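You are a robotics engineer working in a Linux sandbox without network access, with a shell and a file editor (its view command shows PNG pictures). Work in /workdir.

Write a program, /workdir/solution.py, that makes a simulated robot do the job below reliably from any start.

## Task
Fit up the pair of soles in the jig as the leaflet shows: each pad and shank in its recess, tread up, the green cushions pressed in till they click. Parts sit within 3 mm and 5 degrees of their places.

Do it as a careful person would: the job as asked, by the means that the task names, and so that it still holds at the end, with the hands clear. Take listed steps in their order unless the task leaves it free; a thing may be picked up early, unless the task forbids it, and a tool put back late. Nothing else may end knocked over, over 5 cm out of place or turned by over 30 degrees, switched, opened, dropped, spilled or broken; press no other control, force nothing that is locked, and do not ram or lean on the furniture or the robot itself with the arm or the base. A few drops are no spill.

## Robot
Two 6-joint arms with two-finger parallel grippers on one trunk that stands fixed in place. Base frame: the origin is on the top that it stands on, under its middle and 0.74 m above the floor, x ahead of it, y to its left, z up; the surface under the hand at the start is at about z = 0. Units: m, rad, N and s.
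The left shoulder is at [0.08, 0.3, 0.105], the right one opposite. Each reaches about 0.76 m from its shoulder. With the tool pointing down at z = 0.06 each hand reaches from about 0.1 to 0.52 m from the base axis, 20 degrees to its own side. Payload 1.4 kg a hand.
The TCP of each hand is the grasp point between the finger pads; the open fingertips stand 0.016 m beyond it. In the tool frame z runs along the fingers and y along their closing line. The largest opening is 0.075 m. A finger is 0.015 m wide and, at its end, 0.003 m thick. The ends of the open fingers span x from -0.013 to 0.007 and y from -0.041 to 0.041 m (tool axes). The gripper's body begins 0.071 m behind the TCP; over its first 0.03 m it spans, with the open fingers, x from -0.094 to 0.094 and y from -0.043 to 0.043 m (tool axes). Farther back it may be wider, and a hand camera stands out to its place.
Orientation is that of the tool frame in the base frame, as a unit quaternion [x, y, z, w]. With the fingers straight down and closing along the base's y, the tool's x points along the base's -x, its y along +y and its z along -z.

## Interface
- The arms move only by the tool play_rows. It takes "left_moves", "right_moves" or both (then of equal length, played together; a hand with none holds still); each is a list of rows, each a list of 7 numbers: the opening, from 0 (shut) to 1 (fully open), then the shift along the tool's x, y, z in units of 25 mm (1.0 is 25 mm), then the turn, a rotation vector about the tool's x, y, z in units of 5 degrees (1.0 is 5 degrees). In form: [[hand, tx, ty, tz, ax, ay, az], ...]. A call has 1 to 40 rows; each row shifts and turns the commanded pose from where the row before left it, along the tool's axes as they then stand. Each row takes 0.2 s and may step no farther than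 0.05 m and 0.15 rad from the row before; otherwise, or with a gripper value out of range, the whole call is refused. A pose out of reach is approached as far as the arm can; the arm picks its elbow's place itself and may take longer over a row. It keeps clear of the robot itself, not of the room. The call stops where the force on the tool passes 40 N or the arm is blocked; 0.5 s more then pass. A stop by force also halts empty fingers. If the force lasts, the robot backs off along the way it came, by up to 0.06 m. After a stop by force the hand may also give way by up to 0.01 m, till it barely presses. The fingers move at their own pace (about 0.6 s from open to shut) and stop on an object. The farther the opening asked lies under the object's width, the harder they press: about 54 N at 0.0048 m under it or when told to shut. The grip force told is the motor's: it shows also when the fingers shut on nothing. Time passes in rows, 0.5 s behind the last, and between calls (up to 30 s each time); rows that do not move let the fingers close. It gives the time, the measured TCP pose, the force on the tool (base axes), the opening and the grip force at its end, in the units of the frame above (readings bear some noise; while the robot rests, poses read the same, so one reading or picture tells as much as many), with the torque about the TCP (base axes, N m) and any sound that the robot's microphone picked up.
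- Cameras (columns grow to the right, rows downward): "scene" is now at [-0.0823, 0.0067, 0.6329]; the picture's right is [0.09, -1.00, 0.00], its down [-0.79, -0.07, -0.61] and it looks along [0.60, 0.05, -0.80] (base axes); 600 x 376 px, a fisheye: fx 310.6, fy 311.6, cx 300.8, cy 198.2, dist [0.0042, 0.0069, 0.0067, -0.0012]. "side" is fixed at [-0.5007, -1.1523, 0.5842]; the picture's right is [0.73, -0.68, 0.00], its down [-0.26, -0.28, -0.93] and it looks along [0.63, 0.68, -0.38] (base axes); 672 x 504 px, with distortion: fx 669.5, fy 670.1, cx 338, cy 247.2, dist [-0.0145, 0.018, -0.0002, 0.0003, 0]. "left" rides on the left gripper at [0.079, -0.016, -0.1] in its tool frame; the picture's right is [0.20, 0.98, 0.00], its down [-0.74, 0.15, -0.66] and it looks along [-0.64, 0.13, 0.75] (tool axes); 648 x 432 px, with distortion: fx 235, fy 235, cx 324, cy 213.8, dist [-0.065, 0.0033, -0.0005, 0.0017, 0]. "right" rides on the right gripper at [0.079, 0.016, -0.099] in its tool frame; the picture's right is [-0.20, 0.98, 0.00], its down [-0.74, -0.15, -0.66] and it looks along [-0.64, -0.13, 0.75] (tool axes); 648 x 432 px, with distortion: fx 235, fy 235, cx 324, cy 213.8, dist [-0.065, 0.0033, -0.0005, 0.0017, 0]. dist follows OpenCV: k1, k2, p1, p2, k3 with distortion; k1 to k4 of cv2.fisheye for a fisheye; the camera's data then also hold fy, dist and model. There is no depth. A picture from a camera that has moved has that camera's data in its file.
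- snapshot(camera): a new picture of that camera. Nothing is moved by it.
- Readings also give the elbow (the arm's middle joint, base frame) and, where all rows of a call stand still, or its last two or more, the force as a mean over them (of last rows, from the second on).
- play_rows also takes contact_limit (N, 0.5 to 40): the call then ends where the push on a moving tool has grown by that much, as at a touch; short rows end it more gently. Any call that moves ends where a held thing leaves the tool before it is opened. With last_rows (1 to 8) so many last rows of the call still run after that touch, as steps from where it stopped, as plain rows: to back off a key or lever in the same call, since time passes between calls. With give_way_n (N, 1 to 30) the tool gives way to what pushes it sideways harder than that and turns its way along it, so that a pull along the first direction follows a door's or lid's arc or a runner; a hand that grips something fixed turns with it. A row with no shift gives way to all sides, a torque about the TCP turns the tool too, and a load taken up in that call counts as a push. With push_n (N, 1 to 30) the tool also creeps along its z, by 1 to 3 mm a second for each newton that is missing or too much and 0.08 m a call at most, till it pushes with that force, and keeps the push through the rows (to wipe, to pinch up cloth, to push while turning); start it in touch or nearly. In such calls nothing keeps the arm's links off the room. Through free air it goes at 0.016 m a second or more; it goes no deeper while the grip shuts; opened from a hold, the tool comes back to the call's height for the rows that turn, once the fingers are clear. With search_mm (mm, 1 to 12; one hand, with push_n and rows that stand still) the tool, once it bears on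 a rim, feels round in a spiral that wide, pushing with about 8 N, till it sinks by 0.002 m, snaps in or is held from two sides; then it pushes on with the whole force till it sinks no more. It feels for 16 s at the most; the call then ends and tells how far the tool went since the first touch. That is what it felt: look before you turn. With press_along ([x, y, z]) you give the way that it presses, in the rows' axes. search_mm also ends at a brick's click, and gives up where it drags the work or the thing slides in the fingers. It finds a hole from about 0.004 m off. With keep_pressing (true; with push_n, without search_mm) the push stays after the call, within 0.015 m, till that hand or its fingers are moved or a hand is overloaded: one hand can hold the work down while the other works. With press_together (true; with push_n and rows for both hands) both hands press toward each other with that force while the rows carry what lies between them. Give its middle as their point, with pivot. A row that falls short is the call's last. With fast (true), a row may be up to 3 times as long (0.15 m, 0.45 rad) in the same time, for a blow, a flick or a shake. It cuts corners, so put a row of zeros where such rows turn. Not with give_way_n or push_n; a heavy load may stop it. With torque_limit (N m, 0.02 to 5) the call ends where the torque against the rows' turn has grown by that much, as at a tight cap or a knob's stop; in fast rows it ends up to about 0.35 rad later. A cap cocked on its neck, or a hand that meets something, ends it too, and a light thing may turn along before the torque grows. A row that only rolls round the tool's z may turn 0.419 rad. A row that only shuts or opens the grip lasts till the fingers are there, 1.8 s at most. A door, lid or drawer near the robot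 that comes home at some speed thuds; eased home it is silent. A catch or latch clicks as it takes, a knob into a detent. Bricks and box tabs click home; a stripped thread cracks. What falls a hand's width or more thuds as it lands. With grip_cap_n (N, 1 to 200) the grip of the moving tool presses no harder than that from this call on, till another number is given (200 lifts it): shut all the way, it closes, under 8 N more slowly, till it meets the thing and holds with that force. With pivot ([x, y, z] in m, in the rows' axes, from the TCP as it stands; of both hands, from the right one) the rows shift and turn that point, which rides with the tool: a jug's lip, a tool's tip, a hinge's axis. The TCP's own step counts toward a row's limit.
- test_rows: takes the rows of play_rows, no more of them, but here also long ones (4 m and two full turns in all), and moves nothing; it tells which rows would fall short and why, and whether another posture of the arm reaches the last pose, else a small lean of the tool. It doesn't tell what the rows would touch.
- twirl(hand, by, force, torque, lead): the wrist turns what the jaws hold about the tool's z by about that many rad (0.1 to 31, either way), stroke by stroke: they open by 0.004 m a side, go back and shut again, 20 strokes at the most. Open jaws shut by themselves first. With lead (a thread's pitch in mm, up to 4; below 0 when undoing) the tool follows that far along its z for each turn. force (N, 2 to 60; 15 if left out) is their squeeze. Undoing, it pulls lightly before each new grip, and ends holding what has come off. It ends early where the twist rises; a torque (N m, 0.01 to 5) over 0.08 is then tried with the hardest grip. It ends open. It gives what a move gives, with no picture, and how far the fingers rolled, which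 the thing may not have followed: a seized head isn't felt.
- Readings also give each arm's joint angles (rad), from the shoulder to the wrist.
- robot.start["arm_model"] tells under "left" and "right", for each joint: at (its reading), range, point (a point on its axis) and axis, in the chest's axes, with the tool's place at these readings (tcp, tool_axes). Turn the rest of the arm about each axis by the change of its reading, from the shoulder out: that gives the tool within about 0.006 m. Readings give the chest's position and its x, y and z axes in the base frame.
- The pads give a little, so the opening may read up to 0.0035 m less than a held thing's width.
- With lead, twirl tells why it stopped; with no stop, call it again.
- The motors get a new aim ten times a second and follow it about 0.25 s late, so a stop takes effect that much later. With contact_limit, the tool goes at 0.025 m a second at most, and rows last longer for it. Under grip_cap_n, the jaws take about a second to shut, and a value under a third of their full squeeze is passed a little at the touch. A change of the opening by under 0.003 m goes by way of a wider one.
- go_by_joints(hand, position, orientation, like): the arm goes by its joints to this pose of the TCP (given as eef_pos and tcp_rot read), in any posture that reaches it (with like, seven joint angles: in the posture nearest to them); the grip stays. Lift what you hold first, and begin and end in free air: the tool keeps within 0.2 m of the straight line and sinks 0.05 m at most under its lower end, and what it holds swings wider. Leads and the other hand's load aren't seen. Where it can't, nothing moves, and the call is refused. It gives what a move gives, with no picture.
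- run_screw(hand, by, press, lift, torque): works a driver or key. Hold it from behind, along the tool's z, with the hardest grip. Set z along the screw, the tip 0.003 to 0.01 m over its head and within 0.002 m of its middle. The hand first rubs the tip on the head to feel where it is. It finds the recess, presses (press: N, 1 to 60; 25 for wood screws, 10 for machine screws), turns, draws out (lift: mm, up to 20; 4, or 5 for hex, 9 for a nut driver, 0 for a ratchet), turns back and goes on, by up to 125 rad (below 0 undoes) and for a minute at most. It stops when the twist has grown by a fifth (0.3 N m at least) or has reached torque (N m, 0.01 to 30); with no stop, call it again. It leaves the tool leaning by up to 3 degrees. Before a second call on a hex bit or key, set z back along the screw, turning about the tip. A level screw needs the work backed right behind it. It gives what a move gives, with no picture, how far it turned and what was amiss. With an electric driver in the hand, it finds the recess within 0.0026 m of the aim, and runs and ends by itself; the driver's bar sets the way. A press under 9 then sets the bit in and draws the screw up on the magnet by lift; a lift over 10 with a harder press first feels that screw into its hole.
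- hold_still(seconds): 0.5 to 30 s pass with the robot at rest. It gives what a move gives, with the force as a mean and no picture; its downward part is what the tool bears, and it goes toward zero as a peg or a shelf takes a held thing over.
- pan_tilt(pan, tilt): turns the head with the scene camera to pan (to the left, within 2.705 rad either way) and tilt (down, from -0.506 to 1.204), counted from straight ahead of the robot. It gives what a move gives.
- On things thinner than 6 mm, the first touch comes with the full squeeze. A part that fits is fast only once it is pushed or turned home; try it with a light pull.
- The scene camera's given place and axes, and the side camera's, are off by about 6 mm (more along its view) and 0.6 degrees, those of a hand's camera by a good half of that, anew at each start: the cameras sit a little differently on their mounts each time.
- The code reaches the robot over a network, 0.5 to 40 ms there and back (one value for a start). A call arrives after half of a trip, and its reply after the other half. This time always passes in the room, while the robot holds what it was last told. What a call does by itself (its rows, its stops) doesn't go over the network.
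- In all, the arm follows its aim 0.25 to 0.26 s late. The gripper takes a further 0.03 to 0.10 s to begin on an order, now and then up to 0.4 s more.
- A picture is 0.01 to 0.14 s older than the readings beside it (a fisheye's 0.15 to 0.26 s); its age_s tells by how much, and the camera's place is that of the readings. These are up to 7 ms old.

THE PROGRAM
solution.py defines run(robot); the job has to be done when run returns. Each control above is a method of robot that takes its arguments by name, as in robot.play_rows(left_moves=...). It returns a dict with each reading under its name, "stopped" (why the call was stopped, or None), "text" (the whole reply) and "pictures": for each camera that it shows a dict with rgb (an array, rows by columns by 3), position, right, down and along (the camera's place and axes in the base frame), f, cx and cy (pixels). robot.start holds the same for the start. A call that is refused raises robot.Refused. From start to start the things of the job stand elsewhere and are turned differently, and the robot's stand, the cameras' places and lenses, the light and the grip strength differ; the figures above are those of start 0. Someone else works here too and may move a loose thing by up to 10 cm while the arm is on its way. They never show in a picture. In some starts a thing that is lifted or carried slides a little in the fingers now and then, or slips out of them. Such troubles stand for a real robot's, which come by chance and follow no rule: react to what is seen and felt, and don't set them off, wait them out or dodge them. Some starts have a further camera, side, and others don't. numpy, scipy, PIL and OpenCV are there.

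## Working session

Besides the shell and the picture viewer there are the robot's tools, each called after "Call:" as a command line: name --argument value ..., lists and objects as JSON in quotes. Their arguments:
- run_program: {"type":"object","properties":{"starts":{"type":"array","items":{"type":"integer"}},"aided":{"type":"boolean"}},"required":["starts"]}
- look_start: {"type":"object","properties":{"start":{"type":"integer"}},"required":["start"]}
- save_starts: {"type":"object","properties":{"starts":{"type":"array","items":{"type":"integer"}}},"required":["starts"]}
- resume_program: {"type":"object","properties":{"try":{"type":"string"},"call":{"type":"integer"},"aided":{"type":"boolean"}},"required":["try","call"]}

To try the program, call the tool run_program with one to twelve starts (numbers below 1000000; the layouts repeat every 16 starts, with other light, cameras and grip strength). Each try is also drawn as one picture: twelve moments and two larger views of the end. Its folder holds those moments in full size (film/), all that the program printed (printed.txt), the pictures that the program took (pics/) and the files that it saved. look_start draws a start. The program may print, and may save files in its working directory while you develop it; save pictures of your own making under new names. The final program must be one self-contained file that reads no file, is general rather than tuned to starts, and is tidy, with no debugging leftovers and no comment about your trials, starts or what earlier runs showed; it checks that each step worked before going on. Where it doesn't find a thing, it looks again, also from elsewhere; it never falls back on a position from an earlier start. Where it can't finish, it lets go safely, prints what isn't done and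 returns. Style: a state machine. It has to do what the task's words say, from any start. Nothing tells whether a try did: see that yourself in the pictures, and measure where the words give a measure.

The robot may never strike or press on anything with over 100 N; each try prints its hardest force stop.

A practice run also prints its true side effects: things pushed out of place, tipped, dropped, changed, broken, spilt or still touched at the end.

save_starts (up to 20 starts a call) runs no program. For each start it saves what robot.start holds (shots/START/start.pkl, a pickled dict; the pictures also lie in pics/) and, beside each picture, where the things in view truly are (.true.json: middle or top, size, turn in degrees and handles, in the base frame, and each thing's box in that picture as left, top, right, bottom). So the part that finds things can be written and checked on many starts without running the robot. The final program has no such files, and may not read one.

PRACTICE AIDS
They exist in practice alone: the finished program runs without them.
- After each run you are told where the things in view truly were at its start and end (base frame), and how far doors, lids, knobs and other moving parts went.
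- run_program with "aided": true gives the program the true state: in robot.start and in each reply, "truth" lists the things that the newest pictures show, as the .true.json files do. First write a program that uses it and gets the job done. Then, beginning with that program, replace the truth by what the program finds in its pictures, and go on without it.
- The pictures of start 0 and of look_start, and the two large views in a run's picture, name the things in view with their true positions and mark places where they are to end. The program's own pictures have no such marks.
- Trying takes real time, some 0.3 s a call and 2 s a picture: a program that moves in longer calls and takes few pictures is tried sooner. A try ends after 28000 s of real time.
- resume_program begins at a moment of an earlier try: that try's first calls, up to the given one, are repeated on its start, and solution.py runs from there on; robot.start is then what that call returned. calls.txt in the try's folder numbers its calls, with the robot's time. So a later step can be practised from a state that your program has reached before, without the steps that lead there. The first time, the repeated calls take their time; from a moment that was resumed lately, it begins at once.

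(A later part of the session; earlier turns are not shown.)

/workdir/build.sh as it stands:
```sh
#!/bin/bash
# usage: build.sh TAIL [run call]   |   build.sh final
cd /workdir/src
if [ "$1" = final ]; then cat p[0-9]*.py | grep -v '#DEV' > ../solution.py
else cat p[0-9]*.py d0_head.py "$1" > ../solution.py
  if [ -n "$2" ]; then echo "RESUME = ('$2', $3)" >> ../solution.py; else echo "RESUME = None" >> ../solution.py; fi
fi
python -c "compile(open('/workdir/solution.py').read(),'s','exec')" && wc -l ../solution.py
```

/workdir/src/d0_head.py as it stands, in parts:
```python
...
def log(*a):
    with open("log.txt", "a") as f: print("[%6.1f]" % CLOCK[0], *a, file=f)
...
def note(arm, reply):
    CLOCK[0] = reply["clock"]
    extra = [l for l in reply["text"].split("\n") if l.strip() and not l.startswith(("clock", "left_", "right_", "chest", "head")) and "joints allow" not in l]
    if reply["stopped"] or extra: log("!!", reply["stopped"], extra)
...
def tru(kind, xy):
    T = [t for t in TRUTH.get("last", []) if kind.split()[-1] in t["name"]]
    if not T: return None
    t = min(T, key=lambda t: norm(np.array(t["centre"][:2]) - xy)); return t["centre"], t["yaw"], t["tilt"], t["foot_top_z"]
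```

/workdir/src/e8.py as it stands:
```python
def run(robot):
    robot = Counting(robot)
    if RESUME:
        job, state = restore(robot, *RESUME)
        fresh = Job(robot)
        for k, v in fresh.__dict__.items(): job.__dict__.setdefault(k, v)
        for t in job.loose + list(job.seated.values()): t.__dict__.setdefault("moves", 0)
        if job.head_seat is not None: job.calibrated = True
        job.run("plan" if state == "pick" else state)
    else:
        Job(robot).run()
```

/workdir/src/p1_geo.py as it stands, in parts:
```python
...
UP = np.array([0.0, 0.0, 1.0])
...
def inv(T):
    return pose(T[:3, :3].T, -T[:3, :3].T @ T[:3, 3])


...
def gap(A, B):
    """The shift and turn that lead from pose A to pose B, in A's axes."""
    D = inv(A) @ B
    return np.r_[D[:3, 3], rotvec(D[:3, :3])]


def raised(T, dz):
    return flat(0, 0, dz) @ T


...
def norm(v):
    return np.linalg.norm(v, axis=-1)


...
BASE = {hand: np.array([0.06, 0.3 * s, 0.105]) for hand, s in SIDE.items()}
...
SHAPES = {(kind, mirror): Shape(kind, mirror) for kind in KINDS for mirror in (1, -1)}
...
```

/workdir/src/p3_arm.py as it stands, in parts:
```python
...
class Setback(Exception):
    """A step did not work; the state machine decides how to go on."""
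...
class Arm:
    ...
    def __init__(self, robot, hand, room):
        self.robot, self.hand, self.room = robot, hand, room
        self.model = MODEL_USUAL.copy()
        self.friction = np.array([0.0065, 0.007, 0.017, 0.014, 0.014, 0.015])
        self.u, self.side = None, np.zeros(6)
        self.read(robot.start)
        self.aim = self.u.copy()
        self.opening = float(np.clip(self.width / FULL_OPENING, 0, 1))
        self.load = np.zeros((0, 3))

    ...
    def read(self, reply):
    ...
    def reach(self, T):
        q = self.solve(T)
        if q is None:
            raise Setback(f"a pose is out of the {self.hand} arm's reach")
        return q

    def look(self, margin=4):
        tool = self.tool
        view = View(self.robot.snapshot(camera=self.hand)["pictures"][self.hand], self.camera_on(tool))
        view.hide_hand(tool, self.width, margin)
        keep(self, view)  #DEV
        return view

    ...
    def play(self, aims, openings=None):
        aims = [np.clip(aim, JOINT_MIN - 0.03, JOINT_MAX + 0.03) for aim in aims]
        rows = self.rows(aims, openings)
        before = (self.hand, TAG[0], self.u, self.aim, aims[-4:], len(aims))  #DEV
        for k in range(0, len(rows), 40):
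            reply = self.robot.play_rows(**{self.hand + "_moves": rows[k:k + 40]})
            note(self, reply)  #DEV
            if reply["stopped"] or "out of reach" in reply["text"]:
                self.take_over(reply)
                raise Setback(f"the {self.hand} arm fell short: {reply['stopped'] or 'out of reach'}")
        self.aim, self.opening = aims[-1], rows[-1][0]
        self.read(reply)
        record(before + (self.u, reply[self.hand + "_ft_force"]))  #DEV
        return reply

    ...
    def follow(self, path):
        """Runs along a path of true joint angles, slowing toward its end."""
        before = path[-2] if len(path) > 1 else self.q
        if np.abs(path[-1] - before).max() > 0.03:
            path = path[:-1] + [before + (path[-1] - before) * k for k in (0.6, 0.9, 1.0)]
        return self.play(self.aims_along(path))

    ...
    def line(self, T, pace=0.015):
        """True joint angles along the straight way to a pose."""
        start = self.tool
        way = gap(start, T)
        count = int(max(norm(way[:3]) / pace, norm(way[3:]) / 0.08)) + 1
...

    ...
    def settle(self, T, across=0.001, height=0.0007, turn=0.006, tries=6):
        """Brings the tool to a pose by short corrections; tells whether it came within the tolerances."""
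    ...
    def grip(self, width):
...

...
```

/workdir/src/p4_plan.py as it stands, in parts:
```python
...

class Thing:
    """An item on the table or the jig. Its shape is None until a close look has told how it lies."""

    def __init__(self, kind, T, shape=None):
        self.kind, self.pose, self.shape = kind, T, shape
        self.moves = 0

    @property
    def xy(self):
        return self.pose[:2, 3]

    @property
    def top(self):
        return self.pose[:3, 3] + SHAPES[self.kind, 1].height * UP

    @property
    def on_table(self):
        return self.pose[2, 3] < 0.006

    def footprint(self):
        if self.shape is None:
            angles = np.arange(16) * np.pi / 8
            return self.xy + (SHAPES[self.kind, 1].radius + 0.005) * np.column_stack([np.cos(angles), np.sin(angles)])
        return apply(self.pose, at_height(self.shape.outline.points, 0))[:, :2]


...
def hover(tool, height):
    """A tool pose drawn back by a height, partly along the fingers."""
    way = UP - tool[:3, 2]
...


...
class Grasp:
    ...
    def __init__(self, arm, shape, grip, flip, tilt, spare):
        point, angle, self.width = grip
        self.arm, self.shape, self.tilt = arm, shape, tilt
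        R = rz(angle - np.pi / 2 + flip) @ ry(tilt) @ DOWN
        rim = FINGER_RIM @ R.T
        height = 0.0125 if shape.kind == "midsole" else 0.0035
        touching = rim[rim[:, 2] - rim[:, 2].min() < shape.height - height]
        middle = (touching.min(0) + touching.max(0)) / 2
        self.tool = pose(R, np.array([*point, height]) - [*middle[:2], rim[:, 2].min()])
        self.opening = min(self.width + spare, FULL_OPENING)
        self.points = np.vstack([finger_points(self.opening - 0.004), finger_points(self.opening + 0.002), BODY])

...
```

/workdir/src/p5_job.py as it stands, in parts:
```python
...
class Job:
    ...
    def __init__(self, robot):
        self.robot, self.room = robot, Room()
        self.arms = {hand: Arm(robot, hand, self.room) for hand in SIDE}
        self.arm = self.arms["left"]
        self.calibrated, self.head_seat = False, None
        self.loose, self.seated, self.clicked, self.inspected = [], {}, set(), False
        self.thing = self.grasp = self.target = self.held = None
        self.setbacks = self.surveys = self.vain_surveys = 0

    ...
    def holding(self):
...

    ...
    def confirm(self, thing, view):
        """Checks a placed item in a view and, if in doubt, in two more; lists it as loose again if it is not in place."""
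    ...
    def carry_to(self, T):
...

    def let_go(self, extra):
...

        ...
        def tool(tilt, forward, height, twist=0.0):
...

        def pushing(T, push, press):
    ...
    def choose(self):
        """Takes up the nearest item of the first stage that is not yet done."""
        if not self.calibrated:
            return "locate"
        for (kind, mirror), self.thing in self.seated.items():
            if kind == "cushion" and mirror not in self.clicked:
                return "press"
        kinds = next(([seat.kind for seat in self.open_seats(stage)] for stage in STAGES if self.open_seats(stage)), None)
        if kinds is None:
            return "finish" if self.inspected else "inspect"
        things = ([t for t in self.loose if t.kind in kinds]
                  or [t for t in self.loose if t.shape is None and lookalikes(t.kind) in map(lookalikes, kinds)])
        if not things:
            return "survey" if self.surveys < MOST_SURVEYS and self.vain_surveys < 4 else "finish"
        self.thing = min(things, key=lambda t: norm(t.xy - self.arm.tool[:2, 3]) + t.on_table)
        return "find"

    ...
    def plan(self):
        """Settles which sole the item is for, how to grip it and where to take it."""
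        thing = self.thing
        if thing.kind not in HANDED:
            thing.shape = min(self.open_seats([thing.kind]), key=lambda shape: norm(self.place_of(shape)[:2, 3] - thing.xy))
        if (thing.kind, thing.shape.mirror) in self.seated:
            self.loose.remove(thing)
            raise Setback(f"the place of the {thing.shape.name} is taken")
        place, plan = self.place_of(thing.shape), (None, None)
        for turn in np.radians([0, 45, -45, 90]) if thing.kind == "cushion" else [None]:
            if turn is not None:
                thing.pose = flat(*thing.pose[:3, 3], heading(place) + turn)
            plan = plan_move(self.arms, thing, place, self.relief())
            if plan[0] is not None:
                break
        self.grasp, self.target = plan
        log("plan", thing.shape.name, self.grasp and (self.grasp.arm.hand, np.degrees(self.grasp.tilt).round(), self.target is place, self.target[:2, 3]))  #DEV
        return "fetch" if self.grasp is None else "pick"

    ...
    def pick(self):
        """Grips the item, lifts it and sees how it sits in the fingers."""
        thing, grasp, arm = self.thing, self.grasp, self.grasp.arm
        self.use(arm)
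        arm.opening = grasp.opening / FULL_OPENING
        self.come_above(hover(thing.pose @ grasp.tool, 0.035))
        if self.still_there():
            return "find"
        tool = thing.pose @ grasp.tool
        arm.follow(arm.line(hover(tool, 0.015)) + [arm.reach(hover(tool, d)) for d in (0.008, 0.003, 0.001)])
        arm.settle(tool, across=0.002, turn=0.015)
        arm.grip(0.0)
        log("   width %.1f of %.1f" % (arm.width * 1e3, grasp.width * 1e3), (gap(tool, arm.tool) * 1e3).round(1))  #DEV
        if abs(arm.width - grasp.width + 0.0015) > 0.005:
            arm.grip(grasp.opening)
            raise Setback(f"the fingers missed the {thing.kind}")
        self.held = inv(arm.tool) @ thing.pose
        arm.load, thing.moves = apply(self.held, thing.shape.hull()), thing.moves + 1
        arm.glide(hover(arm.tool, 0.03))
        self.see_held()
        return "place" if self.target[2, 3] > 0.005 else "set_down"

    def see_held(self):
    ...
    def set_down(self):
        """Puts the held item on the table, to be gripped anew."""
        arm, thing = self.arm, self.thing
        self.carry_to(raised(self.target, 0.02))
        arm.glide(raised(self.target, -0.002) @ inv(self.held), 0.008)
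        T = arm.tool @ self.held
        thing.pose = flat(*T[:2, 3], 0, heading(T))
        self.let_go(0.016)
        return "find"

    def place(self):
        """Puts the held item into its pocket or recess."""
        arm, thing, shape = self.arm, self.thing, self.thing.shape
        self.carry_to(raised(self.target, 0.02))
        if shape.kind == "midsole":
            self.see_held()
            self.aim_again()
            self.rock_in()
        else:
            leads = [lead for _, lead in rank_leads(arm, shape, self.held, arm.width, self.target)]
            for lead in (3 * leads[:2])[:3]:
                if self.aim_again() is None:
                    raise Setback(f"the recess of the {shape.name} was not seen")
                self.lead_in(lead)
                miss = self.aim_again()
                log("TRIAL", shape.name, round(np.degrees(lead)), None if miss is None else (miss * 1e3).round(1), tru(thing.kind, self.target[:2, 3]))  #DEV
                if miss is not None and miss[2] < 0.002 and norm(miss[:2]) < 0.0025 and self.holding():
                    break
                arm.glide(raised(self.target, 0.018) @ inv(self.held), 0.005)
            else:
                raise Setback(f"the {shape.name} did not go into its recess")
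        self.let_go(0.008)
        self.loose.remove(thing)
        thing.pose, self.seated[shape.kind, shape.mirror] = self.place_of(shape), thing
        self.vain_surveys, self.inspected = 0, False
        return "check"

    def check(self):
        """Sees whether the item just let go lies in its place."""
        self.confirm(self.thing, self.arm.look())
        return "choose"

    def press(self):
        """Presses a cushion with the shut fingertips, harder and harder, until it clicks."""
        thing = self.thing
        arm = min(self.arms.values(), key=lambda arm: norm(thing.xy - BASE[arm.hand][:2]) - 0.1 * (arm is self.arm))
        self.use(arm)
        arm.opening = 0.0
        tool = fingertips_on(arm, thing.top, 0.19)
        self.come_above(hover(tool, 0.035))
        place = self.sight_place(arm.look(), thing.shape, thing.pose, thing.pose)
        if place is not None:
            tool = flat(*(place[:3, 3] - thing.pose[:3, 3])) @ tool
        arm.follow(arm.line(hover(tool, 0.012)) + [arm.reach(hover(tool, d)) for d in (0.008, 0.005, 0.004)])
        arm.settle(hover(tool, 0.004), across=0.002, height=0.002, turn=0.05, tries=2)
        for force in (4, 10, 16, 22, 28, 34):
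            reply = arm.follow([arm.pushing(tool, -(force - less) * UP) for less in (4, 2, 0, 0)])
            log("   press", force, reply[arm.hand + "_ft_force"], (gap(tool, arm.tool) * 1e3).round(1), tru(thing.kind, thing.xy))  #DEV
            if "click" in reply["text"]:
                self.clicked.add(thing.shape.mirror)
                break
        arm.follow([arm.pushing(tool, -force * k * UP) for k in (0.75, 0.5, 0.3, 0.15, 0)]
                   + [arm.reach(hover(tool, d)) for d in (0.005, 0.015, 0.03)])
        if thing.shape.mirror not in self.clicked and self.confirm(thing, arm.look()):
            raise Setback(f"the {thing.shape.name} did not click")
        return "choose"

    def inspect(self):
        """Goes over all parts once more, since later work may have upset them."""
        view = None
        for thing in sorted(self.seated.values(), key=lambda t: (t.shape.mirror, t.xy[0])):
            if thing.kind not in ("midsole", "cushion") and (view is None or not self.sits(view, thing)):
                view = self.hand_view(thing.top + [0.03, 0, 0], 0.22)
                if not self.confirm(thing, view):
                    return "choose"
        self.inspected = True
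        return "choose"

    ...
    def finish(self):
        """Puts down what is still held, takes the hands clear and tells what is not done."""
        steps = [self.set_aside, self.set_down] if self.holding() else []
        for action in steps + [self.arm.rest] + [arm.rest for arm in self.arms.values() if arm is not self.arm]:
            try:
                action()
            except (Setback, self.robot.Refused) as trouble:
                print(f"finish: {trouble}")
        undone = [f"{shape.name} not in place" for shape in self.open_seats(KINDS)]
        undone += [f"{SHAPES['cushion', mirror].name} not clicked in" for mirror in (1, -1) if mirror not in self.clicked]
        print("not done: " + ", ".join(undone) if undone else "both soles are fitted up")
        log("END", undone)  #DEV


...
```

```bash
cd /workdir; grep -v "settle\|pic \| CK " runs/021_start5/log.txt | cut -c1-200; cat runs/021_start5/printed.txt; wc -l src/p*.py
```

```text
[ 260.9]    match left cushion 0.87 1.0 [0.2912 0.3942 0.    ] -0.0 [-3.5 -2.1  0.  -0.   0.  -0. ]
[ 260.9] plan right cushion ('left', np.float64(0.0), True, array([ 0.3097, -0.0128]))
[ 266.2]    match right cushion 0.91 1.0 [0.2928 0.3947 0.    ] -89.6 [-0.5  1.6  0.  -0.   0.  -0. ]
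[ 268.8]    width 28.3 of 30.0 [-1.4 -0.1  0.4 -0.3  1.3  3.9]
[ 270.4]    held 0.76 0.63 [ 0.6 -0.3  0.  -0.  -0.  -0. ] ([0.295, 0.395, 0.036], 78.0, 0, [0.031, 0.041]) 0.03125716268701939
[ 276.9]    place 0.97 0.41 [ 0.5  0.8  0.2  0.5  0.  -9.7]
[ 290.3]    place 0.96 0.36 [ 0.1 -1.1 -0.5  1.1 -0.   0.8]
[ 290.3] TRIAL right cushion 285 [  0.1   1.5   1.7  -1.9   3.5 -13.3] ([0.31, -0.012, 0.036], 77.0, 0, [0.031, 0.041])
[ 293.1]    place 0.97 0.57 [ 0.3 -0.  -0.1  1.   0.  -8.7]
[ 293.1]    sits right cushion 1.1 1.0 ([0.31, -0.012, 0.036], 77.0, 0, [0.031, 0.041])
[ 296.7]    place 0.97 0.86 [ 0.3  0.1 -0.2  1.1 -0.3 -8.4]
[ 299.7] !! None ['heard: snap']
[ 299.7]    press 4 [0.9, -0.7, 6.0] [-0.7  0.2 -0.7 -1.2  4.2  6.1] ([0.31, -0.012, 0.035], 77.0, 0, [0.03, 0.04])
[ 301.0]    press 10 [-1.5, 2.6, 8.6] [-0.2  0.3  0.2 -1.2  6.3  6.1] ([0.31, -0.012, 0.035], 77.0, 0, [0.03, 0.04])
[ 302.4]    press 16 [0.9, 1.0, 12.2] [ 0.   0.2  0.7 -1.2  7.7  5. ] ([0.31, -0.012, 0.035], 77.0, 0, [0.03, 0.04])
[ 303.7]    press 22 [2.0, 0.7, 16.2] [ 0.4  0.   1.1 -1.   9.1  5.3] ([0.31, -0.012, 0.035], 77.0, 0, [0.03, 0.04])
[ 305.1]    press 28 [2.3, -2.8, 20.8] [ 1.3 -0.3  2.   0.8 11.5 -0.1] ([0.31, -0.012, 0.035], 77.0, 0, [0.03, 0.04])
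[ 306.4]    press 34 [-0.9, -1.5, 23.9] [ 2.2 -0.1  3.   0.7 15.4 -0.3] ([0.31, -0.012, 0.035], 77.0, 0, [0.03, 0.04])
[ 309.2]    place 0.97 0.85 [ 0.2 -0.1 -0.1  1.6 -0.4 -9.5]
[ 309.2]    sits right cushion 1.0 1.0 ([0.31, -0.012, 0.035], 77.0, 0, [0.03, 0.04])
[ 309.2] SETBACK the right cushion did not click
[ 321.0]    match left toe pad 0.91 1.0 [ 0.4335 -0.5185 -0.    ] -22.6 [   3.6   -4.    -0.    -0.     0.  -394.3]
[ 321.0] plan left toe pad ('right', np.float64(0.0), False, array([ 0.44, -0.34]))
[ 327.6]    match left toe pad 0.92 1.0 [ 0.4342 -0.5191 -0.    ] -22.9 [ 0.9 -0.3 -0.   0.   0.  -5.5]
[ 333.8]    width 32.9 of 34.1 [-0.   0.  -1.1  3.3  2.7 -5.1]
[ 335.3]    held 0.84 0.67 [-1.5  0.3  0.  -0.   0.  -5.5] ([0.429, -0.518, 0.033], -23.0, 0, [0.027, 0.038]) 0.02835766424270446
[ 349.1]    match left toe pad 0.96 1.0 [ 0.4355 -0.3376  0.    ] 99.9 [ 0.1  1.1  0.  -0.   0.   5.1]
[ 349.1] plan left toe pad ('right', np.float64(-10.0), True, array([ 0.4731, -0.1236]))
[ 357.3]    match left toe pad 0.84 1.0 [ 0.4364 -0.3376  0.    ] 99.5 [-0.1 -0.9 -0.  -0.   0.  -6.7]
[ 361.2]    width 32.8 of 34.1 [ 1.5  1.  -1.3  0.5  9.8  8.3]
[ 362.7]    held 0.76 0.67 [ 0.2 -1.2  0.  -0.   0.  19.5] ([0.435, -0.335, 0.035], 99.0, 0, [0.029, 0.041]) 0.029699224562949572
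[ 371.5] leads [195.]
[ 371.5]    place 0.85 0.61 [ 0.4  0.3  1.   1.2  0.9 -0.1]
[ 384.9]    place 0.86 0.52 [-1.6 -0.  -1.6  0.  -0.1  1.8]
[ 384.9] TRIAL left toe pad 195 [ 0.  0. -0.] [-0.8 -0.2 -0.   1.6  9.9 -1.6] ([0.472, -0.122, 0.036], -91.0, 0, [0.03, 0.041])
[ 386.4]    place 0.85 0.58 [ 0.  -0.1  0.4  0.5  0.4 -1.2]
[ 399.7]    place 0.87 0.51 [-0.3  0.2 -0.4 -0.4  0.3 -0.5]
[ 399.7] TRIAL left toe pad 195 [ 0.3 -0.9 -1. ] [ -0.7   0.3  -0.2   4.    9.1 -16. ] ([0.472, -0.123, 0.035], -91.0, 0, [0.03, 0.041])
[ 401.2]    place 0.86 0.59 [ 0.   0.1  0.4  0.2  0.1 -0.3]
[ 414.6]    place 0.88 0.51 [-0.5 -0.2 -0.4 -0.3 -0.4  2.3]
[ 414.6] TRIAL left toe pad 195 [-0.9 -0.5 -1. ] [ -0.6   0.4  -0.1   3.    7.1 -20. ] ([0.473, -0.123, 0.036], -92.0, 0, [0.03, 0.041])
[ 416.1]    place 0.85 0.59 [ 0.4 -0.2  0.5  0.1  0.4 -2.6]
[ 429.4]    place 0.88 0.51 [-0.2  0.3 -0.8 -0.4 -0.3  1.6]
[ 429.4] TRIAL left toe pad 195 [-0.9  0.4 -1. ] [ -0.6   0.4  -0.    0.3   5.8 -19.5] ([0.473, -0.123, 0.036], -92.0, 0, [0.03, 0.041])
[ 430.9]    place 0.86 0.6 [ 0.8 -0.2  0.5  0.1  0.4 -0.7]
[ 444.3]    place 0.89 0.51 [-0.9  0.2 -0.3 -0.4 -0.1  1.8]
[ 444.3] TRIAL left toe pad 195 [-1.   0.1 -1. ] [ -0.6   0.4   0.    0.3   5.1 -20.3] ([0.473, -0.123, 0.036], -92.0, 0, [0.03, 0.041])
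[ 445.8]    place 0.86 0.58 [ 0.7  0.1  0.5  0.5  0.5 -3.8]
[ 459.1]    place 0.87 0.51 [-0.4  0.1 -0.5 -0.3 -0.1  2.4]
[ 459.1] TRIAL left toe pad 195 [-0.1 -1.  -1. ] [ -0.6   0.4  -0.1   3.8   8.7 -22.2] ([0.473, -0.123, 0.036], -92.0, 0, [0.03, 0.041])
[ 460.6]    place 0.86 0.59 [ 0.2  0.3  0.6  0.6  0.5 -0.8]
[ 473.9]    place 0.87 0.51 [-0.2  0.2 -1.6 -0.9 -0.8  1.7]
[ 473.9] TRIAL left toe pad 195 [ 0.  0. -0.] [-0.6  0.4 -0.1 -1.3  4.5 -7. ] ([0.473, -0.123, 0.036], -91.0, 0, [0.03, 0.041])
[ 476.7]    place 0.85 0.68 [-1.2  0.9 -0.   1.   0.7  1.1]
[ 476.7]    sits left toe pad 1.5 0.86 ([0.474, -0.123, 0.036], -91.0, 0, [0.03, 0.041])
[ 488.8]    match right toe pad 0.95 1.0 [ 0.1697  0.2462 -0.    ] -112.3 [   -3.3    -1.7    -0.      0.     -0.  -1959.9]
[ 488.8] plan right toe pad ('left', np.float64(10.0), False, array([0.34, 0.1 ]))
[ 495.2]    match right toe pad 0.93 1.0 [ 0.1703  0.2466 -0.    ] -112.3 [-0.6  0.4  0.  -0.   0.   0.3]
[ 498.6]    width 32.9 of 34.1 [-0.4  0.6 -0.4 -1.2 -1.5 -5.2]
[ 500.1]    held 0.84 0.61 [ 0.3  0.2 -0.   0.  -0.  -5.2] ([0.173, 0.245, 0.036], -113.0, 0, [0.031, 0.042]) 0.03078596593166763
[ 514.0]    match right toe pad 0.93 1.0 [0.3407 0.1008 0.    ] -60.0 [0.6 0.5 0.  0.  0.  3. ]
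[ 514.0] plan right toe pad ('right', np.float64(10.0), True, array([ 0.4724, -0.0158]))
[ 527.8]    match right toe pad 0.93 1.0 [0.3407 0.1021 0.    ] -60.1 [-1.1  0.6  0.  -0.  -0.  -2.5]
[ 535.4]    width 32.9 of 34.1 [-0.2  0.7  1.8  7.7  4.9 -6.5]
[ 537.0]    held 0.88 0.61 [-1.1  0.3  0.  -0.   0.   3.1] ([0.343, 0.104, 0.031], -60.0, 1, [0.025, 0.037]) 0.025424419501989117
[ 541.7] leads [345. 225.]
[ 541.7]    place 0.95 0.77 [  0.5   0.9   1.    0.9  -0.4 -10.7]
[ 555.5]    place 0.96 0.71 [-0.3 -0.9 -1.5 -1.1  0.3  2.2]
[ 555.5] TRIAL right toe pad 345 [ 0. -0.  0.] [  1.1   1.1   2.4   0.9  -7.2 -10.9] ([0.473, -0.018, 0.038], -91.0, 1, [0.033, 0.044])
[ 556.9]    place 0.93 0.75 [-0.   0.1  0.7  0.3 -0.4 -0.6]
[ 570.5]    place 0.96 0.73 [-1.7 -0.2 -1.   1.3 -1.1 14.1]
[ 570.5] TRIAL right toe pad 225 [ 1.  -0.2  1. ] [ 1.6  0.3  2.6 -5.7  4.5 -8.3] ([0.472, -0.016, 0.039], -90.0, 0, [0.033, 0.044])
[ 572.0]    place 0.95 0.77 [-1.2 -0.7  1.  -0.5 -0.   1.3]
[ 587.5]    place 0.95 0.73 [  2.6   0.2  -0.8  -1.3   0.3 -16.9]
[ 587.5] TRIAL right toe pad 345 [ 0.9  0.5 -1. ] [  0.8  -0.2   2.5  -3.  -10.4  -8. ] ([0.471, -0.018, 0.039], -91.0, 1, [0.033, 0.044])
[ 588.9]    place 0.95 0.75 [ 0.7  0.3  0.8  0.4 -0.  -0.4]
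[ 602.3]    place 0.89 0.73 [-2.1  0.2 -1.1  1.4 -1.  15.4]
[ 602.3] TRIAL right toe pad 225 [-0.7  0.7  1. ] [  1.3   0.6   2.6 -10.9   5.  -12.1] ([0.472, -0.016, 0.039], -90.0, 1, [0.033, 0.045])
[ 604.0]    place 0.88 0.75 [-1.2 -0.7  1.5 -0.7 -0.1  2.5]
[ 617.9]    place 0.83 0.7 [  2.3  -0.2  -1.   -0.9   0.  -13.5]
[ 617.9] TRIAL right toe pad 345 [ 0.3 -0.9  1. ] [ 0.8  1.   2.1  3.2 -7.2 16.9] ([0.473, -0.018, 0.038], -89.0, 1, [0.032, 0.044])
[ 619.3]    place 0.96 0.76 [ 0.1 -0.   0.9  0.5  0.5  1.5]
[ 632.7]    place 0.94 0.73 [-1.2  0.9 -1.6  1.  -0.7  9.5]
[ 632.7] TRIAL right toe pad 225 [ 0.7 -0.7 -1. ] [  0.5   0.3   2.4   2.3   9.9 -42.9] ([0.472, -0.015, 0.038], -92.0, 1, [0.033, 0.044])
[ 634.5]    place 0.97 0.77 [-1.2 -0.9  1.  -1.   0.6  2.2]
[ 648.4]    place 0.96 0.7 [  2.4   0.2  -0.8  -0.9   0.3 -15.5]
[ 648.4] TRIAL right toe pad 345 [-0. -0. -0.] [ 0.1 -0.   2.4  1.9 -6.3  7.9] ([0.472, -0.017, 0.038], -90.0, 1, [0.033, 0.044])
[ 651.2]    place 0.94 0.89 [-0.5  1.6  0.2  0.5 -0.5  1.2]
[ 651.2]    sits right toe pad 1.4 0.97 ([0.473, -0.016, 0.036], -90.0, 0, [0.03, 0.041])
[ 651.2] take over [0.4767 0.8695 0.8125 1.3722 0.1379 1.8149] [0.4767 0.909  0.6391 1.47   0.1379 1.8149]
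[ 652.6]    now [ 0.0018 -0.0278  0.0172 -0.0317 -0.002  -0.    ]
[ 658.8] rest [-0.0101 -0.0143  0.0095 -0.0092 -0.0085 -0.0175]
  334 src/p1_geo.py
  320 src/p2_see.py
  452 src/p3_arm.py
  223 src/p4_plan.py
  543 src/p5_job.py
 1872 total
```

```bash
cd /workdir; grep -B9 "width" runs/021_start5/log.txt | grep "settle\|width" | cut -c1-120; grep -h -B8 "width" runs/020_start5/log.txt | grep "settle\|width" | tail -32| cut -c1-120
```

```text
[ 267.9]    settle [ 1.2 -0.3  0.2 -0.2  2.7 -2.1]
[ 268.8]    width 28.3 of 30.0 [-1.4 -0.1  0.4 -0.3  1.3  3.9]
[ 329.2]    settle [ 0.3  0.4 -0.9  0.1  2.5 -3.7]
[ 330.1]    settle [-0.1  0.3 -1.2  0.7  3.5  2.6]
[ 330.8]    settle [ 0.3  0.3  1.2  0.3  3.  -1.5]
[ 331.6]    settle [-0.1  0.4 -0.8  0.7  4.   0.7]
[ 332.3]    settle [-0.5  0.4  0.1  1.5  5.3  4.7]
[ 333.8]    width 32.9 of 34.1 [-0.   0.  -1.1  3.3  2.7 -5.1]
[ 359.0]    settle [-1.4 -0.2 -1.7 -2.   5.6  6.7]
[ 359.8]    settle [ 0.4  0.5 -0.2  2.9  0.1  0.5]
[ 361.2]    width 32.8 of 34.1 [ 1.5  1.  -1.3  0.5  9.8  8.3]
[ 496.9]    settle [ 0.2 -0.1  1.3  1.8  3.1 -3.9]
[ 497.6]    settle [ 0.7 -0.8  0.4 -2.3 -1.5  0.6]
[ 498.6]    width 32.9 of 34.1 [-0.4  0.6 -0.4 -1.2 -1.5 -5.2]
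[ 529.5]    settle [ 1.8  1.1 -2.7 -1.6  3.9 -3.4]
[ 530.2]    settle [ 3.3  2.9  1.9  6.3 -3.3  0.9]
[ 531.0]    settle [ 1.2  0.7  1.2 -1.   3.2  9.7]
[ 531.7]    settle [-0.2 -0.6 -2.3 -6.5 10.3  6.4]
[ 532.5]    settle [ 2.1  1.9  1.4  2.1  2.9 -0.3]
[ 533.2]    settle [ 1.2  1.   2.2 -1.   5.7  3.7]
[ 534.0]    settle [ 0.5  0.2  0.4 -3.2  7.6  7.6]
[ 535.4]    width 32.9 of 34.1 [-0.2  0.7  1.8  7.7  4.9 -6.5]
[ 383.4]    width 28.4 of 30.0 [ -0.3  -0.2   0.2  -6.3  -5.6 -10.7]
[ 482.7]    settle [-2.  -2.  -0.2 -4.9  1.  -0.6]
[ 483.5]    settle [  1.4  -0.1  -0.8   4.  -12.    3.6]
[ 484.2]    settle [ 0.1  0.5 -0.9  8.7 -5.5  3.6]
[ 485.0]    settle [-0.9 -0.3  0.3  4.1 -2.2 -0.6]
[ 486.4]    width 35.1 of 36.4 [ 0.9  0.7 -1.9  2.5 -0.6  2.7]
[ 595.5]    settle [-1.9 -3.3  1.   0.8  2.2  1.8]
[ 596.3]    settle [-1.5 -3.3  0.5  0.5  1.1  2.1]
[ 597.0]    settle [-0.6 -2.9 -0.5  1.5  0.5 -0.2]
[ 597.8]    settle [ 0.2 -2.2 -0.4 -1.6 -1.4  0.5]
[ 598.5]    settle [ 0.8 -1.   2.3 -0.8 -8.8 -4.5]
[ 599.3]    settle [ 0.2 -0.4  0.4 -3.1 -2.4 10.6]
[ 600.7]    width 43.3 of 44.8 [  0.5  -0.1   0.4  -3.2   2.8 -21.8]
[ 700.5]    settle [-0.7  1.1 -1.3  7.5 -1.   6. ]
[ 701.2]    settle [-0.8  0.  -1.4 -1.   0.6 -0.6]
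[ 702.0]    settle [ 0.9  0.3  0.7  2.  -3.4 -5. ]
[ 702.7]    settle [-4.4  1.5 -3.2  4.7 12.8  2.9]
[ 703.5]    settle [-2.9  1.  -2.   2.1  8.7 -1.2]
[ 704.2]    settle [ 0.2  0.1  0.2 -0.5 -1.1 -5.2]
[ 705.1]    width 32.2 of 33.6 [-0.3 -0.3 -0.3  3.5 -0.9  5.1]
[ 796.7]    settle [ 0.5  3.2 -1.8  7.8 -1.1 -1.1]
[ 797.5]    settle [-0.5  2.  -1.3  1.2  4.2  1.9]
[ 798.2]    settle [ 1.  -1.1  1.3 -8.5 -2.6  7.1]
[ 799.1]    settle [ 0.7 -0.2  0.9 -2.3 -2.7 -8.2]
[ 799.9]    settle [-1.7  2.1 -1.6  7.8  5.3 -7.8]
[ 800.7]    settle [ 2.2 -1.9  1.9 -7.3 -9.9  5. ]
[ 801.5]    settle [ 0.5  0.1  0.5  0.7 -3.  -1.1]
[ 803.0]    width 33.1 of 34.1 [ 0.9  1.  -0.7 -6.   3.   3.2]
[ 829.6]    settle [ 0.7  0.9 -0.8  1.6  2.2 -5.6]
[ 830.4]    settle [ 2.2  0.8  0.7  1.2 -2.1 -3.3]
[ 831.1]    settle [0.9 0.9 0.3 1.7 2.5 5.6]
[ 832.6]    width 33.2 of 34.1 [ 1.  -0.3  0.3  5.6  3.8 -8.6]
```

```bash
cd /workdir; python - <<'EOF'
p='/workdir/src/p3_arm.py'; s=open(p).read()
s=s.replace('''        self.u, self.side = None, np.zeros(6)
''','''        self.u, self.side, self.clicks = None, np.zeros(6), 0
''')
s=s.replace('''            note(self, reply)  #DEV
            if reply["stopped"] or''','''            note(self, reply)  #DEV
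            self.clicks += any(sound in reply["text"].partition("heard:")[2] for sound in ("snap", "click"))
            if reply["stopped"] or''')
open(p,'w').write(s)
p='/workdir/src/p4_plan.py'; s=open(p).read()
s=s.replace('''else 0.0035
''','''else GRIP_HEIGHT
''')
s=s.replace('''class Thing:''','''GRIP_HEIGHT = 0.0043


class Thing:''',1)
open(p,'w').write(s)
p='/workdir/src/p5_job.py'; s=open(p).read()
old=s[s.index('''        tool = thing.pose @ grasp.tool
        arm.follow(arm.line(hover(tool, 0.015))'''):s.index("        self.held = inv(arm.tool) @ thing.pose\n        arm.load, thing.moves")]
new='''        tool, to_place = thing.pose @ grasp.tool, self.target[2, 3] > 0.005
        tolerance = 0.0013 if to_place and thing.kind != "midsole" else 0.0022
        arm.follow(arm.line(hover(tool, 0.015)) + [arm.reach(hover(tool, d)) for d in (0.008, 0.003, 0.001)])
        for attempt in range(4):
            if attempt:
                arm.grip(arm.width + 0.008)
            arm.settle(tool, across=0.0025, height=0.7 * tolerance, turn=0.02, tries=4)
            arm.grip(0.0)
            log("   width %.1f of %.1f" % (arm.width * 1e3, grasp.width * 1e3), (gap(tool, arm.tool) * 1e3).round(1))  #DEV
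            if abs(arm.width - grasp.width + 0.0015) > 0.005:
                arm.grip(grasp.opening)
                raise Setback(f"the fingers missed the {thing.kind}")
            if abs(arm.tool[2, 3] - tool[2, 3]) < tolerance:
                break
'''
s=s.replace(old,new)
s=s.replace('''        return "place" if self.target[2, 3] > 0.005 else "set_down"''','''        return "place" if to_place else "set_down"''')
s=s.replace('''        self.carry_to(raised(self.target, 0.02))
        if shape.kind == "midsole":
            self.see_held()''','''        self.carry_to(raised(self.target, 0.02))
        clicks = arm.clicks
        if shape.kind == "midsole":
            self.see_held()''')
s=s.replace('''                if miss is not None and miss[2] < 0.002 and norm(miss[:2]) < 0.0025 and self.holding():
''','''                if arm.clicks > clicks or miss is not None and miss[2] < 0.0021 and norm(miss[:2]) < 0.0025:
''')
s=s.replace('''        self.let_go(0.008)
        self.loose.remove(thing)
''','''        self.let_go(0.008)
        thing.clicked = arm.clicks > clicks
        self.loose.remove(thing)
''')
s=s.replace('''        for (kind, mirror), self.thing in self.seated.items():
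            if kind == "cushion" and mirror not in self.clicked:
                return "press"
''','''        for thing in self.seated.values():
            if thing.kind == "cushion" and not thing.clicked and thing.presses < 3:
                self.thing = thing
                return "press"
''')
s=s.replace("self.loose, self.seated, self.clicked, self.inspected = [], {}, set(), False","self.loose, self.seated, self.inspected = [], {}, False")
old=s[s.index("        for force in (4, 10, 16"):s.index("    def inspect(self)")]
new='''        clicks = arm.clicks
        for force in (5, 10, 16, 23, 30):
            reply = arm.follow([arm.pushing(tool, -(force - less) * UP) for less in (4, 2, 0, 0)])
            log("   press", force, reply[arm.hand + "_ft_force"], (gap(tool, arm.tool) * 1e3).round(1), tru(thing.kind, thing.xy))  #DEV
            thing.clicked = arm.clicks > clicks
            if thing.clicked:
                break
        arm.follow([arm.pushing(tool, -force * k * UP) for k in (0.7, 0.4, 0.15, 0)]
                   + [arm.reach(hover(tool, d)) for d in (0.005, 0.015, 0.03)])
        return "choose" if thing.clicked else "check"

'''
s=s.replace(old,new)
s=s.replace('''        thing = self.thing
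        arm = min(self.arms.values(), key=lambda arm: norm(thing.xy - BASE''','''        thing = self.thing
        thing.presses += 1
        arm = min(self.arms.values(), key=lambda arm: norm(thing.xy - BASE''')
s=s.replace('''        undone += [f"{SHAPES['cushion', mirror].name} not clicked in" for mirror in (1, -1) if mirror not in self.clicked]
''','''        undone += [f"{t.shape.name} not clicked in" for t in self.seated.values() if t.kind == "cushion" and not t.clicked]
''')
s=s.replace('''        self.confirm(self.thing, self.arm.look())
        return "choose"''','''        if not self.thing.clicked:
            self.confirm(self.thing, self.arm.look())
        return "choose"''')
s=s.replace('''        thing.clicked = arm.clicks > clicks
        self.loose.remove(thing)''','''        thing.clicked, thing.presses = shape.kind == "cushion" and arm.clicks > clicks, 0
        self.loose.remove(thing)''')
open(p,'w').write(s)
p='/workdir/src/p4_plan.py'; s=open(p).read()
s=s.replace("        self.moves = 0\n","        self.moves, self.presses, self.clicked = 0, 0, False\n")
open(p,'w').write(s)
p='/workdir/src/e8.py'; s=open(p).read()
s=s.replace('t.__dict__.setdefault("moves", 0)','[t.__dict__.setdefault(k, v) for k, v in Thing("shank", None).__dict__.items()]')
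open(p,'w').write(s)
EOF
./build.sh e8.py
```

```text
1953 ../solution.py
```

Call:
run_program --starts '[0,2,12,3]' --aided true

```text
start 0: the program ran to its end; ended at 1860 s after 887 calls; force stops 0; side effects: none; picture: runs/022_start0/film.png
truly, at the start (base frame, m): right midsole middle [0.369, 0.136, 0.012], turned -177.0 degrees; heel pad middle [0.179, -0.332, 0.006], turned -90.0 degrees; shank middle [0.523, 0.164, 0.005], turned 130.0 degrees; right outer pad middle [0.334, -0.609, 0.006], turned -73.0 degrees; right inner pad middle [0.228, 0.125, 0.006], turned 170.0 degrees; right toe pad middle [0.115, 0.182, 0.006], turned 68.0 degrees; left midsole middle [0.389, -0.371, 0.012], turned -97.0 degrees; heel pad middle [0.41, 0.355, 0.006], turned -52.0 degrees; shank middle [0.274, -0.677, 0.005], turned -118.0 degrees; left outer pad middle [0.537, 0.033, 0.006], turned 100.0 degrees; left inner pad middle [0.586, -0.507, 0.006], turned -89.0 degrees; left toe pad middle [0.43, -0.593, 0.006], turned -52.0 degrees; heel cushion middle [0.527, 0.288, 0.005], turned -132.0 degrees; heel cushion middle [0.315, -0.535, 0.005], turned 5.0 degrees; leaflet middle [0.658, -0.227, 0.133], turned -90.0 degrees
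truly, at the end (base frame, m): right midsole middle [0.37, -0.115, 0.022], turned -90.0 degrees; heel pad middle [0.263, -0.229, 0.036], turned -92.0 degrees; shank middle [0.357, -0.109, 0.035], turned -90.0 degrees; right outer pad middle [0.416, -0.091, 0.036], turned -91.0 degrees; right inner pad middle [0.228, 0.125, 0.006], turned 170.0 degrees; right toe pad middle [0.473, -0.117, 0.036], turned -90.0 degrees; left midsole middle [0.37, -0.226, 0.022], turned -89.0 degrees; heel pad middle [0.264, -0.113, 0.036], turned -90.0 degrees; shank middle [0.358, -0.232, 0.035], turned -90.0 degrees; left outer pad middle [0.416, -0.249, 0.036], turned -90.0 degrees; left inner pad middle [0.52, -0.496, 0.006], turned -112.0 degrees; left toe pad middle [0.473, -0.223, 0.036], turned -89.0 degrees; heel cushion middle [0.31, -0.113, 0.035], turned -162.0 degrees; heel cushion middle [0.31, -0.229, 0.035], turned 7.0 degrees
place: the right cushion did not go into its recess
not done: left inner pad not in place, right inner pad not in place

start 2: the program ran to its end; ended at 719 s after 388 calls; force stops 0; side effects: none; picture: runs/022_start2/film.png
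truly, at the start (base frame, m): right midsole middle [0.37, 0.124, 0.012], turned -88.0 degrees; heel pad middle [0.645, -0.41, 0.006], turned -106.0 degrees; shank middle [0.099, 0.174, 0.005], turned -149.0 degrees; right outer pad middle [0.299, -0.499, 0.006], turned -72.0 degrees; right inner pad middle [0.36, 0.341, 0.006], turned -44.0 degrees; right toe pad middle [0.261, 0.375, 0.006], turned 40.0 degrees; left midsole middle [0.353, -0.262, 0.012], turned 86.0 degrees; heel pad middle [0.101, 0.023, 0.006], turned 129.0 degrees; shank middle [0.426, -0.48, 0.005], turned 30.0 degrees; left outer pad middle [0.558, 0.191, 0.006], turned -48.0 degrees; left inner pad middle [0.539, -0.443, 0.006], turned 135.0 degrees; left toe pad middle [0.368, -0.389, 0.006], turned -40.0 degrees; heel cushion middle [0.371, 0.231, 0.005], turned -96.0 degrees; heel cushion middle [0.172, -0.471, 0.005], turned -111.0 degrees; leaflet middle [0.642, -0.079, 0.133], turned -86.0 degrees
truly, at the end (base frame, m): right midsole middle [0.369, -0.014, 0.022], turned -90.0 degrees; heel pad middle [0.645, -0.41, 0.006], turned -106.0 degrees; shank middle [0.356, -0.007, 0.035], turned -89.0 degrees; right outer pad middle [0.299, -0.499, 0.006], turned -72.0 degrees; right inner pad middle [0.36, 0.341, 0.006], turned -44.0 degrees; right toe pad middle [0.261, 0.375, 0.006], turned 40.0 degrees; left midsole middle [0.369, -0.125, 0.022], turned -89.0 degrees; heel pad middle [0.263, -0.012, 0.036], turned -90.0 degrees; shank middle [0.356, -0.132, 0.035], turned -90.0 degrees; left outer pad middle [0.558, 0.191, 0.006], turned -48.0 degrees; left inner pad middle [0.539, -0.443, 0.006], turned 135.0 degrees; left toe pad middle [0.368, -0.389, 0.006], turned -40.0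 degrees; heel cushion middle [0.309, -0.012, 0.035], turned -96.0 degrees; heel cushion middle [0.309, -0.128, 0.035], turned -111.0 degrees; heel clamp plate middle [0.185, -0.98, 0.015], turned -90.0 degrees
fetch: neither arm can get at the left outer pad
fetch: neither arm can get at the left outer pad
fetch: neither arm can get at the left outer pad
fetch: neither arm can get at the left outer pad
fetch: neither arm can get at the left outer pad
fetch: neither arm can get at the left outer pad
fetch: neither arm can get at the left outer pad
fetch: neither arm can get at the left outer pad
fetch: neither arm can get at the left outer pad
fetch: neither arm can get at the left outer pad
fetch: neither arm can get at the left outer pad
fetch: neither arm can get at the left outer pad
fetch: neither arm can get at the left outer pad
fetch: neither arm can get at the left outer pad
fetch: neither arm can get at the left outer pad
fetch: neither arm can get at the left outer pad
fetch: neither arm can get at the left outer pad
fetch: neither arm can get at the left outer pad
fetch: neither arm can get at the left outer pad
fetch: neither arm can get at the left outer pad
fetch: neither arm can get at the left outer pad
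fetch: neither arm can get at the left outer pad
fetch: neither arm can get at the left outer pad
fetch: neither arm can get at the left outer pad
fetch: neither arm can get at the left outer pad
not done: left toe pad not in place, right toe pad not in place, left inner pad not in place, right inner pad not in place, left outer pad not in place, right outer pad not in place, left heel pad not in place

start 12: the program ran to its end; ended at 1302 s after 693 calls; force stops 0; side effects: none; picture: runs/022_start12/film.png
truly, at the start (base frame, m): right midsole middle [0.287, -0.056, 0.012], turned -85.0 degrees; heel pad middle [0.447, -0.792, 0.006], turned -164.0 degrees; shank middle [0.381, 0.167, 0.005], turned 57.0 degrees; right outer pad middle [0.16, -0.576, 0.006], turned -117.0 degrees; right inner pad middle [0.223, 0.15, 0.006], turned 133.0 degrees; right toe pad middle [0.222, 0.059, 0.006], turned 144.0 degrees; left midsole middle [0.366, -0.472, 0.012], turned -90.0 degrees; heel pad middle [0.404, 0.067, 0.006], turned -10.0 degrees; shank middle [0.637, -0.709, 0.005], turned -64.0 degrees; left outer pad middle [0.539, 0.072, 0.006], turned -137.0 degrees; left inner pad middle [0.423, -0.587, 0.006], turned 39.0 degrees; left toe pad middle [0.217, -0.749, 0.006], turned 19.0 degrees; heel cushion middle [0.379, 0.231, 0.005], turned 18.0 degrees; heel cushion middle [0.549, -0.592, 0.005], turned 8.0 degrees
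truly, at the end (base frame, m): right midsole middle [0.369, -0.215, 0.022], turned -90.0 degrees; heel pad middle [0.262, -0.327, 0.036], turned -90.0 degrees; shank middle [0.356, -0.208, 0.035], turned -91.0 degrees; right outer pad middle [0.416, -0.191, 0.036], turned -91.0 degrees; right inner pad middle [0.223, 0.15, 0.006], turned 133.0 degrees; right toe pad middle [0.471, -0.218, 0.036], turned -90.0 degrees; left midsole middle [0.369, -0.325, 0.022], turned -90.0 degrees; heel pad middle [0.263, -0.212, 0.036], turned -90.0 degrees; shank middle [0.356, -0.331, 0.035], turned 90.0 degrees; left outer pad middle [0.415, -0.35, 0.036], turned -90.0 degrees; left inner pad middle [0.423, -0.587, 0.006], turned 39.0 degrees; left toe pad middle [0.472, -0.323, 0.036], turned -90.0 degrees; heel cushion middle [0.309, -0.212, 0.035], turned 8.0 degrees; heel cushion middle [0.309, -0.327, 0.035], turned -20.0 degrees
not done: left inner pad not in place, right inner pad not in place

start 3: the program ran to its end; ended at 2002 s after 878 calls; force stops 0; side effects: none; picture: runs/022_start3/film.png
truly, at the start (base frame, m): right midsole middle [0.275, 0.311, 0.012], turned -93.0 degrees; heel pad middle [0.429, -0.356, 0.006], turned -14.0 degrees; shank middle [0.219, 0.65, 0.005], turned 151.0 degrees; right outer pad middle [0.263, -0.175, 0.006], turned -132.0 degrees; right inner pad middle [0.495, 0.406, 0.006], turned 57.0 degrees; right toe pad middle [0.379, 0.6, 0.006], turned -113.0 degrees; left midsole middle [0.235, -0.047, 0.012], turned -86.0 degrees; heel pad middle [0.258, 0.529, 0.006], turned 132.0 degrees; shank middle [0.413, -0.05, 0.005], turned -61.0 degrees; left outer pad middle [0.681, 0.458, 0.006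], turned 83.0 degrees; left inner pad middle [0.395, -0.255, 0.006], turned 134.0 degrees; left toe pad middle [0.526, -0.224, 0.006], turned 142.0 degrees; heel cushion middle [0.308, 0.442, 0.005], turned -169.0 degrees; heel cushion middle [0.522, -0.094, 0.005], turned 29.0 degrees
truly, at the end (base frame, m): right midsole middle [0.37, 0.185, 0.022], turned -90.0 degrees; heel pad middle [0.429, -0.356, 0.006], turned -14.0 degrees; shank middle [0.357, 0.191, 0.035], turned -90.0 degrees; right outer pad middle [0.416, 0.209, 0.036], turned -90.0 degrees; right inner pad middle [0.495, 0.406, 0.006], turned 57.0 degrees; right toe pad middle [0.473, 0.183, 0.036], turned -90.0 degrees; left midsole middle [0.371, 0.074, 0.022], turned -89.0 degrees; heel pad middle [0.263, 0.187, 0.036], turned -90.0 degrees; shank middle [0.357, 0.068, 0.035], turned -89.0 degrees; left outer pad middle [0.666, 0.456, 0.006], turned 83.0 degrees; left inner pad middle [0.379, -0.061, 0.006], turned -120.0 degrees; left toe pad middle [0.381, -0.038, 0.015], turned -122.0 degrees; heel cushion middle [0.31, 0.187, 0.035], turned -169.0 degrees; heel cushion middle [0.311, 0.071, 0.035], turned 28.0 degrees; heel clamp plate middle [0.185, -0.78, 0.015], turned -90.0 degrees; plate rest middle [0.255, -0.78, 0.006], turned -90.0 degrees
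place: the left shank did not go into its recess
fetch: neither arm can get at the left toe pad
fetch: neither arm can get at the left toe pad
fetch: neither arm can get at the left toe pad
fetch: neither arm can get at the left toe pad
fetch: neither arm can get at the left toe pad
fetch: neither arm can get at the left toe pad
fetch: neither arm can get at the left toe pad
fetch: neither arm can get at the left toe pad
fetch: neither arm can get at the left toe pad
fetch: neither arm can get at the left toe pad
fetch: neither arm can get at the left toe pad
fetch: neither arm can get at the left toe pad
fetch: neither arm can get at the left toe pad
fetch: neither arm can get at the left toe pad
fetch: neither arm can get at the left toe pad
fetch: neither arm can get at the left toe pad
fetch: neither arm can get at the left toe pad
fetch: neither arm can get at the left toe pad
fetch: neither arm can get at the left toe pad
fetch: neither arm can get at the left toe pad
fetch: neither arm can get at the left toe pad
fetch: neither arm can get at the left toe pad
fetch: neither arm can get at the left toe pad
fetch: neither arm can get at the left toe pad
not done: left toe pad not in place, left inner pad not in place, right inner pad not in place, left outer pad not in place, left heel pad not in place
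```

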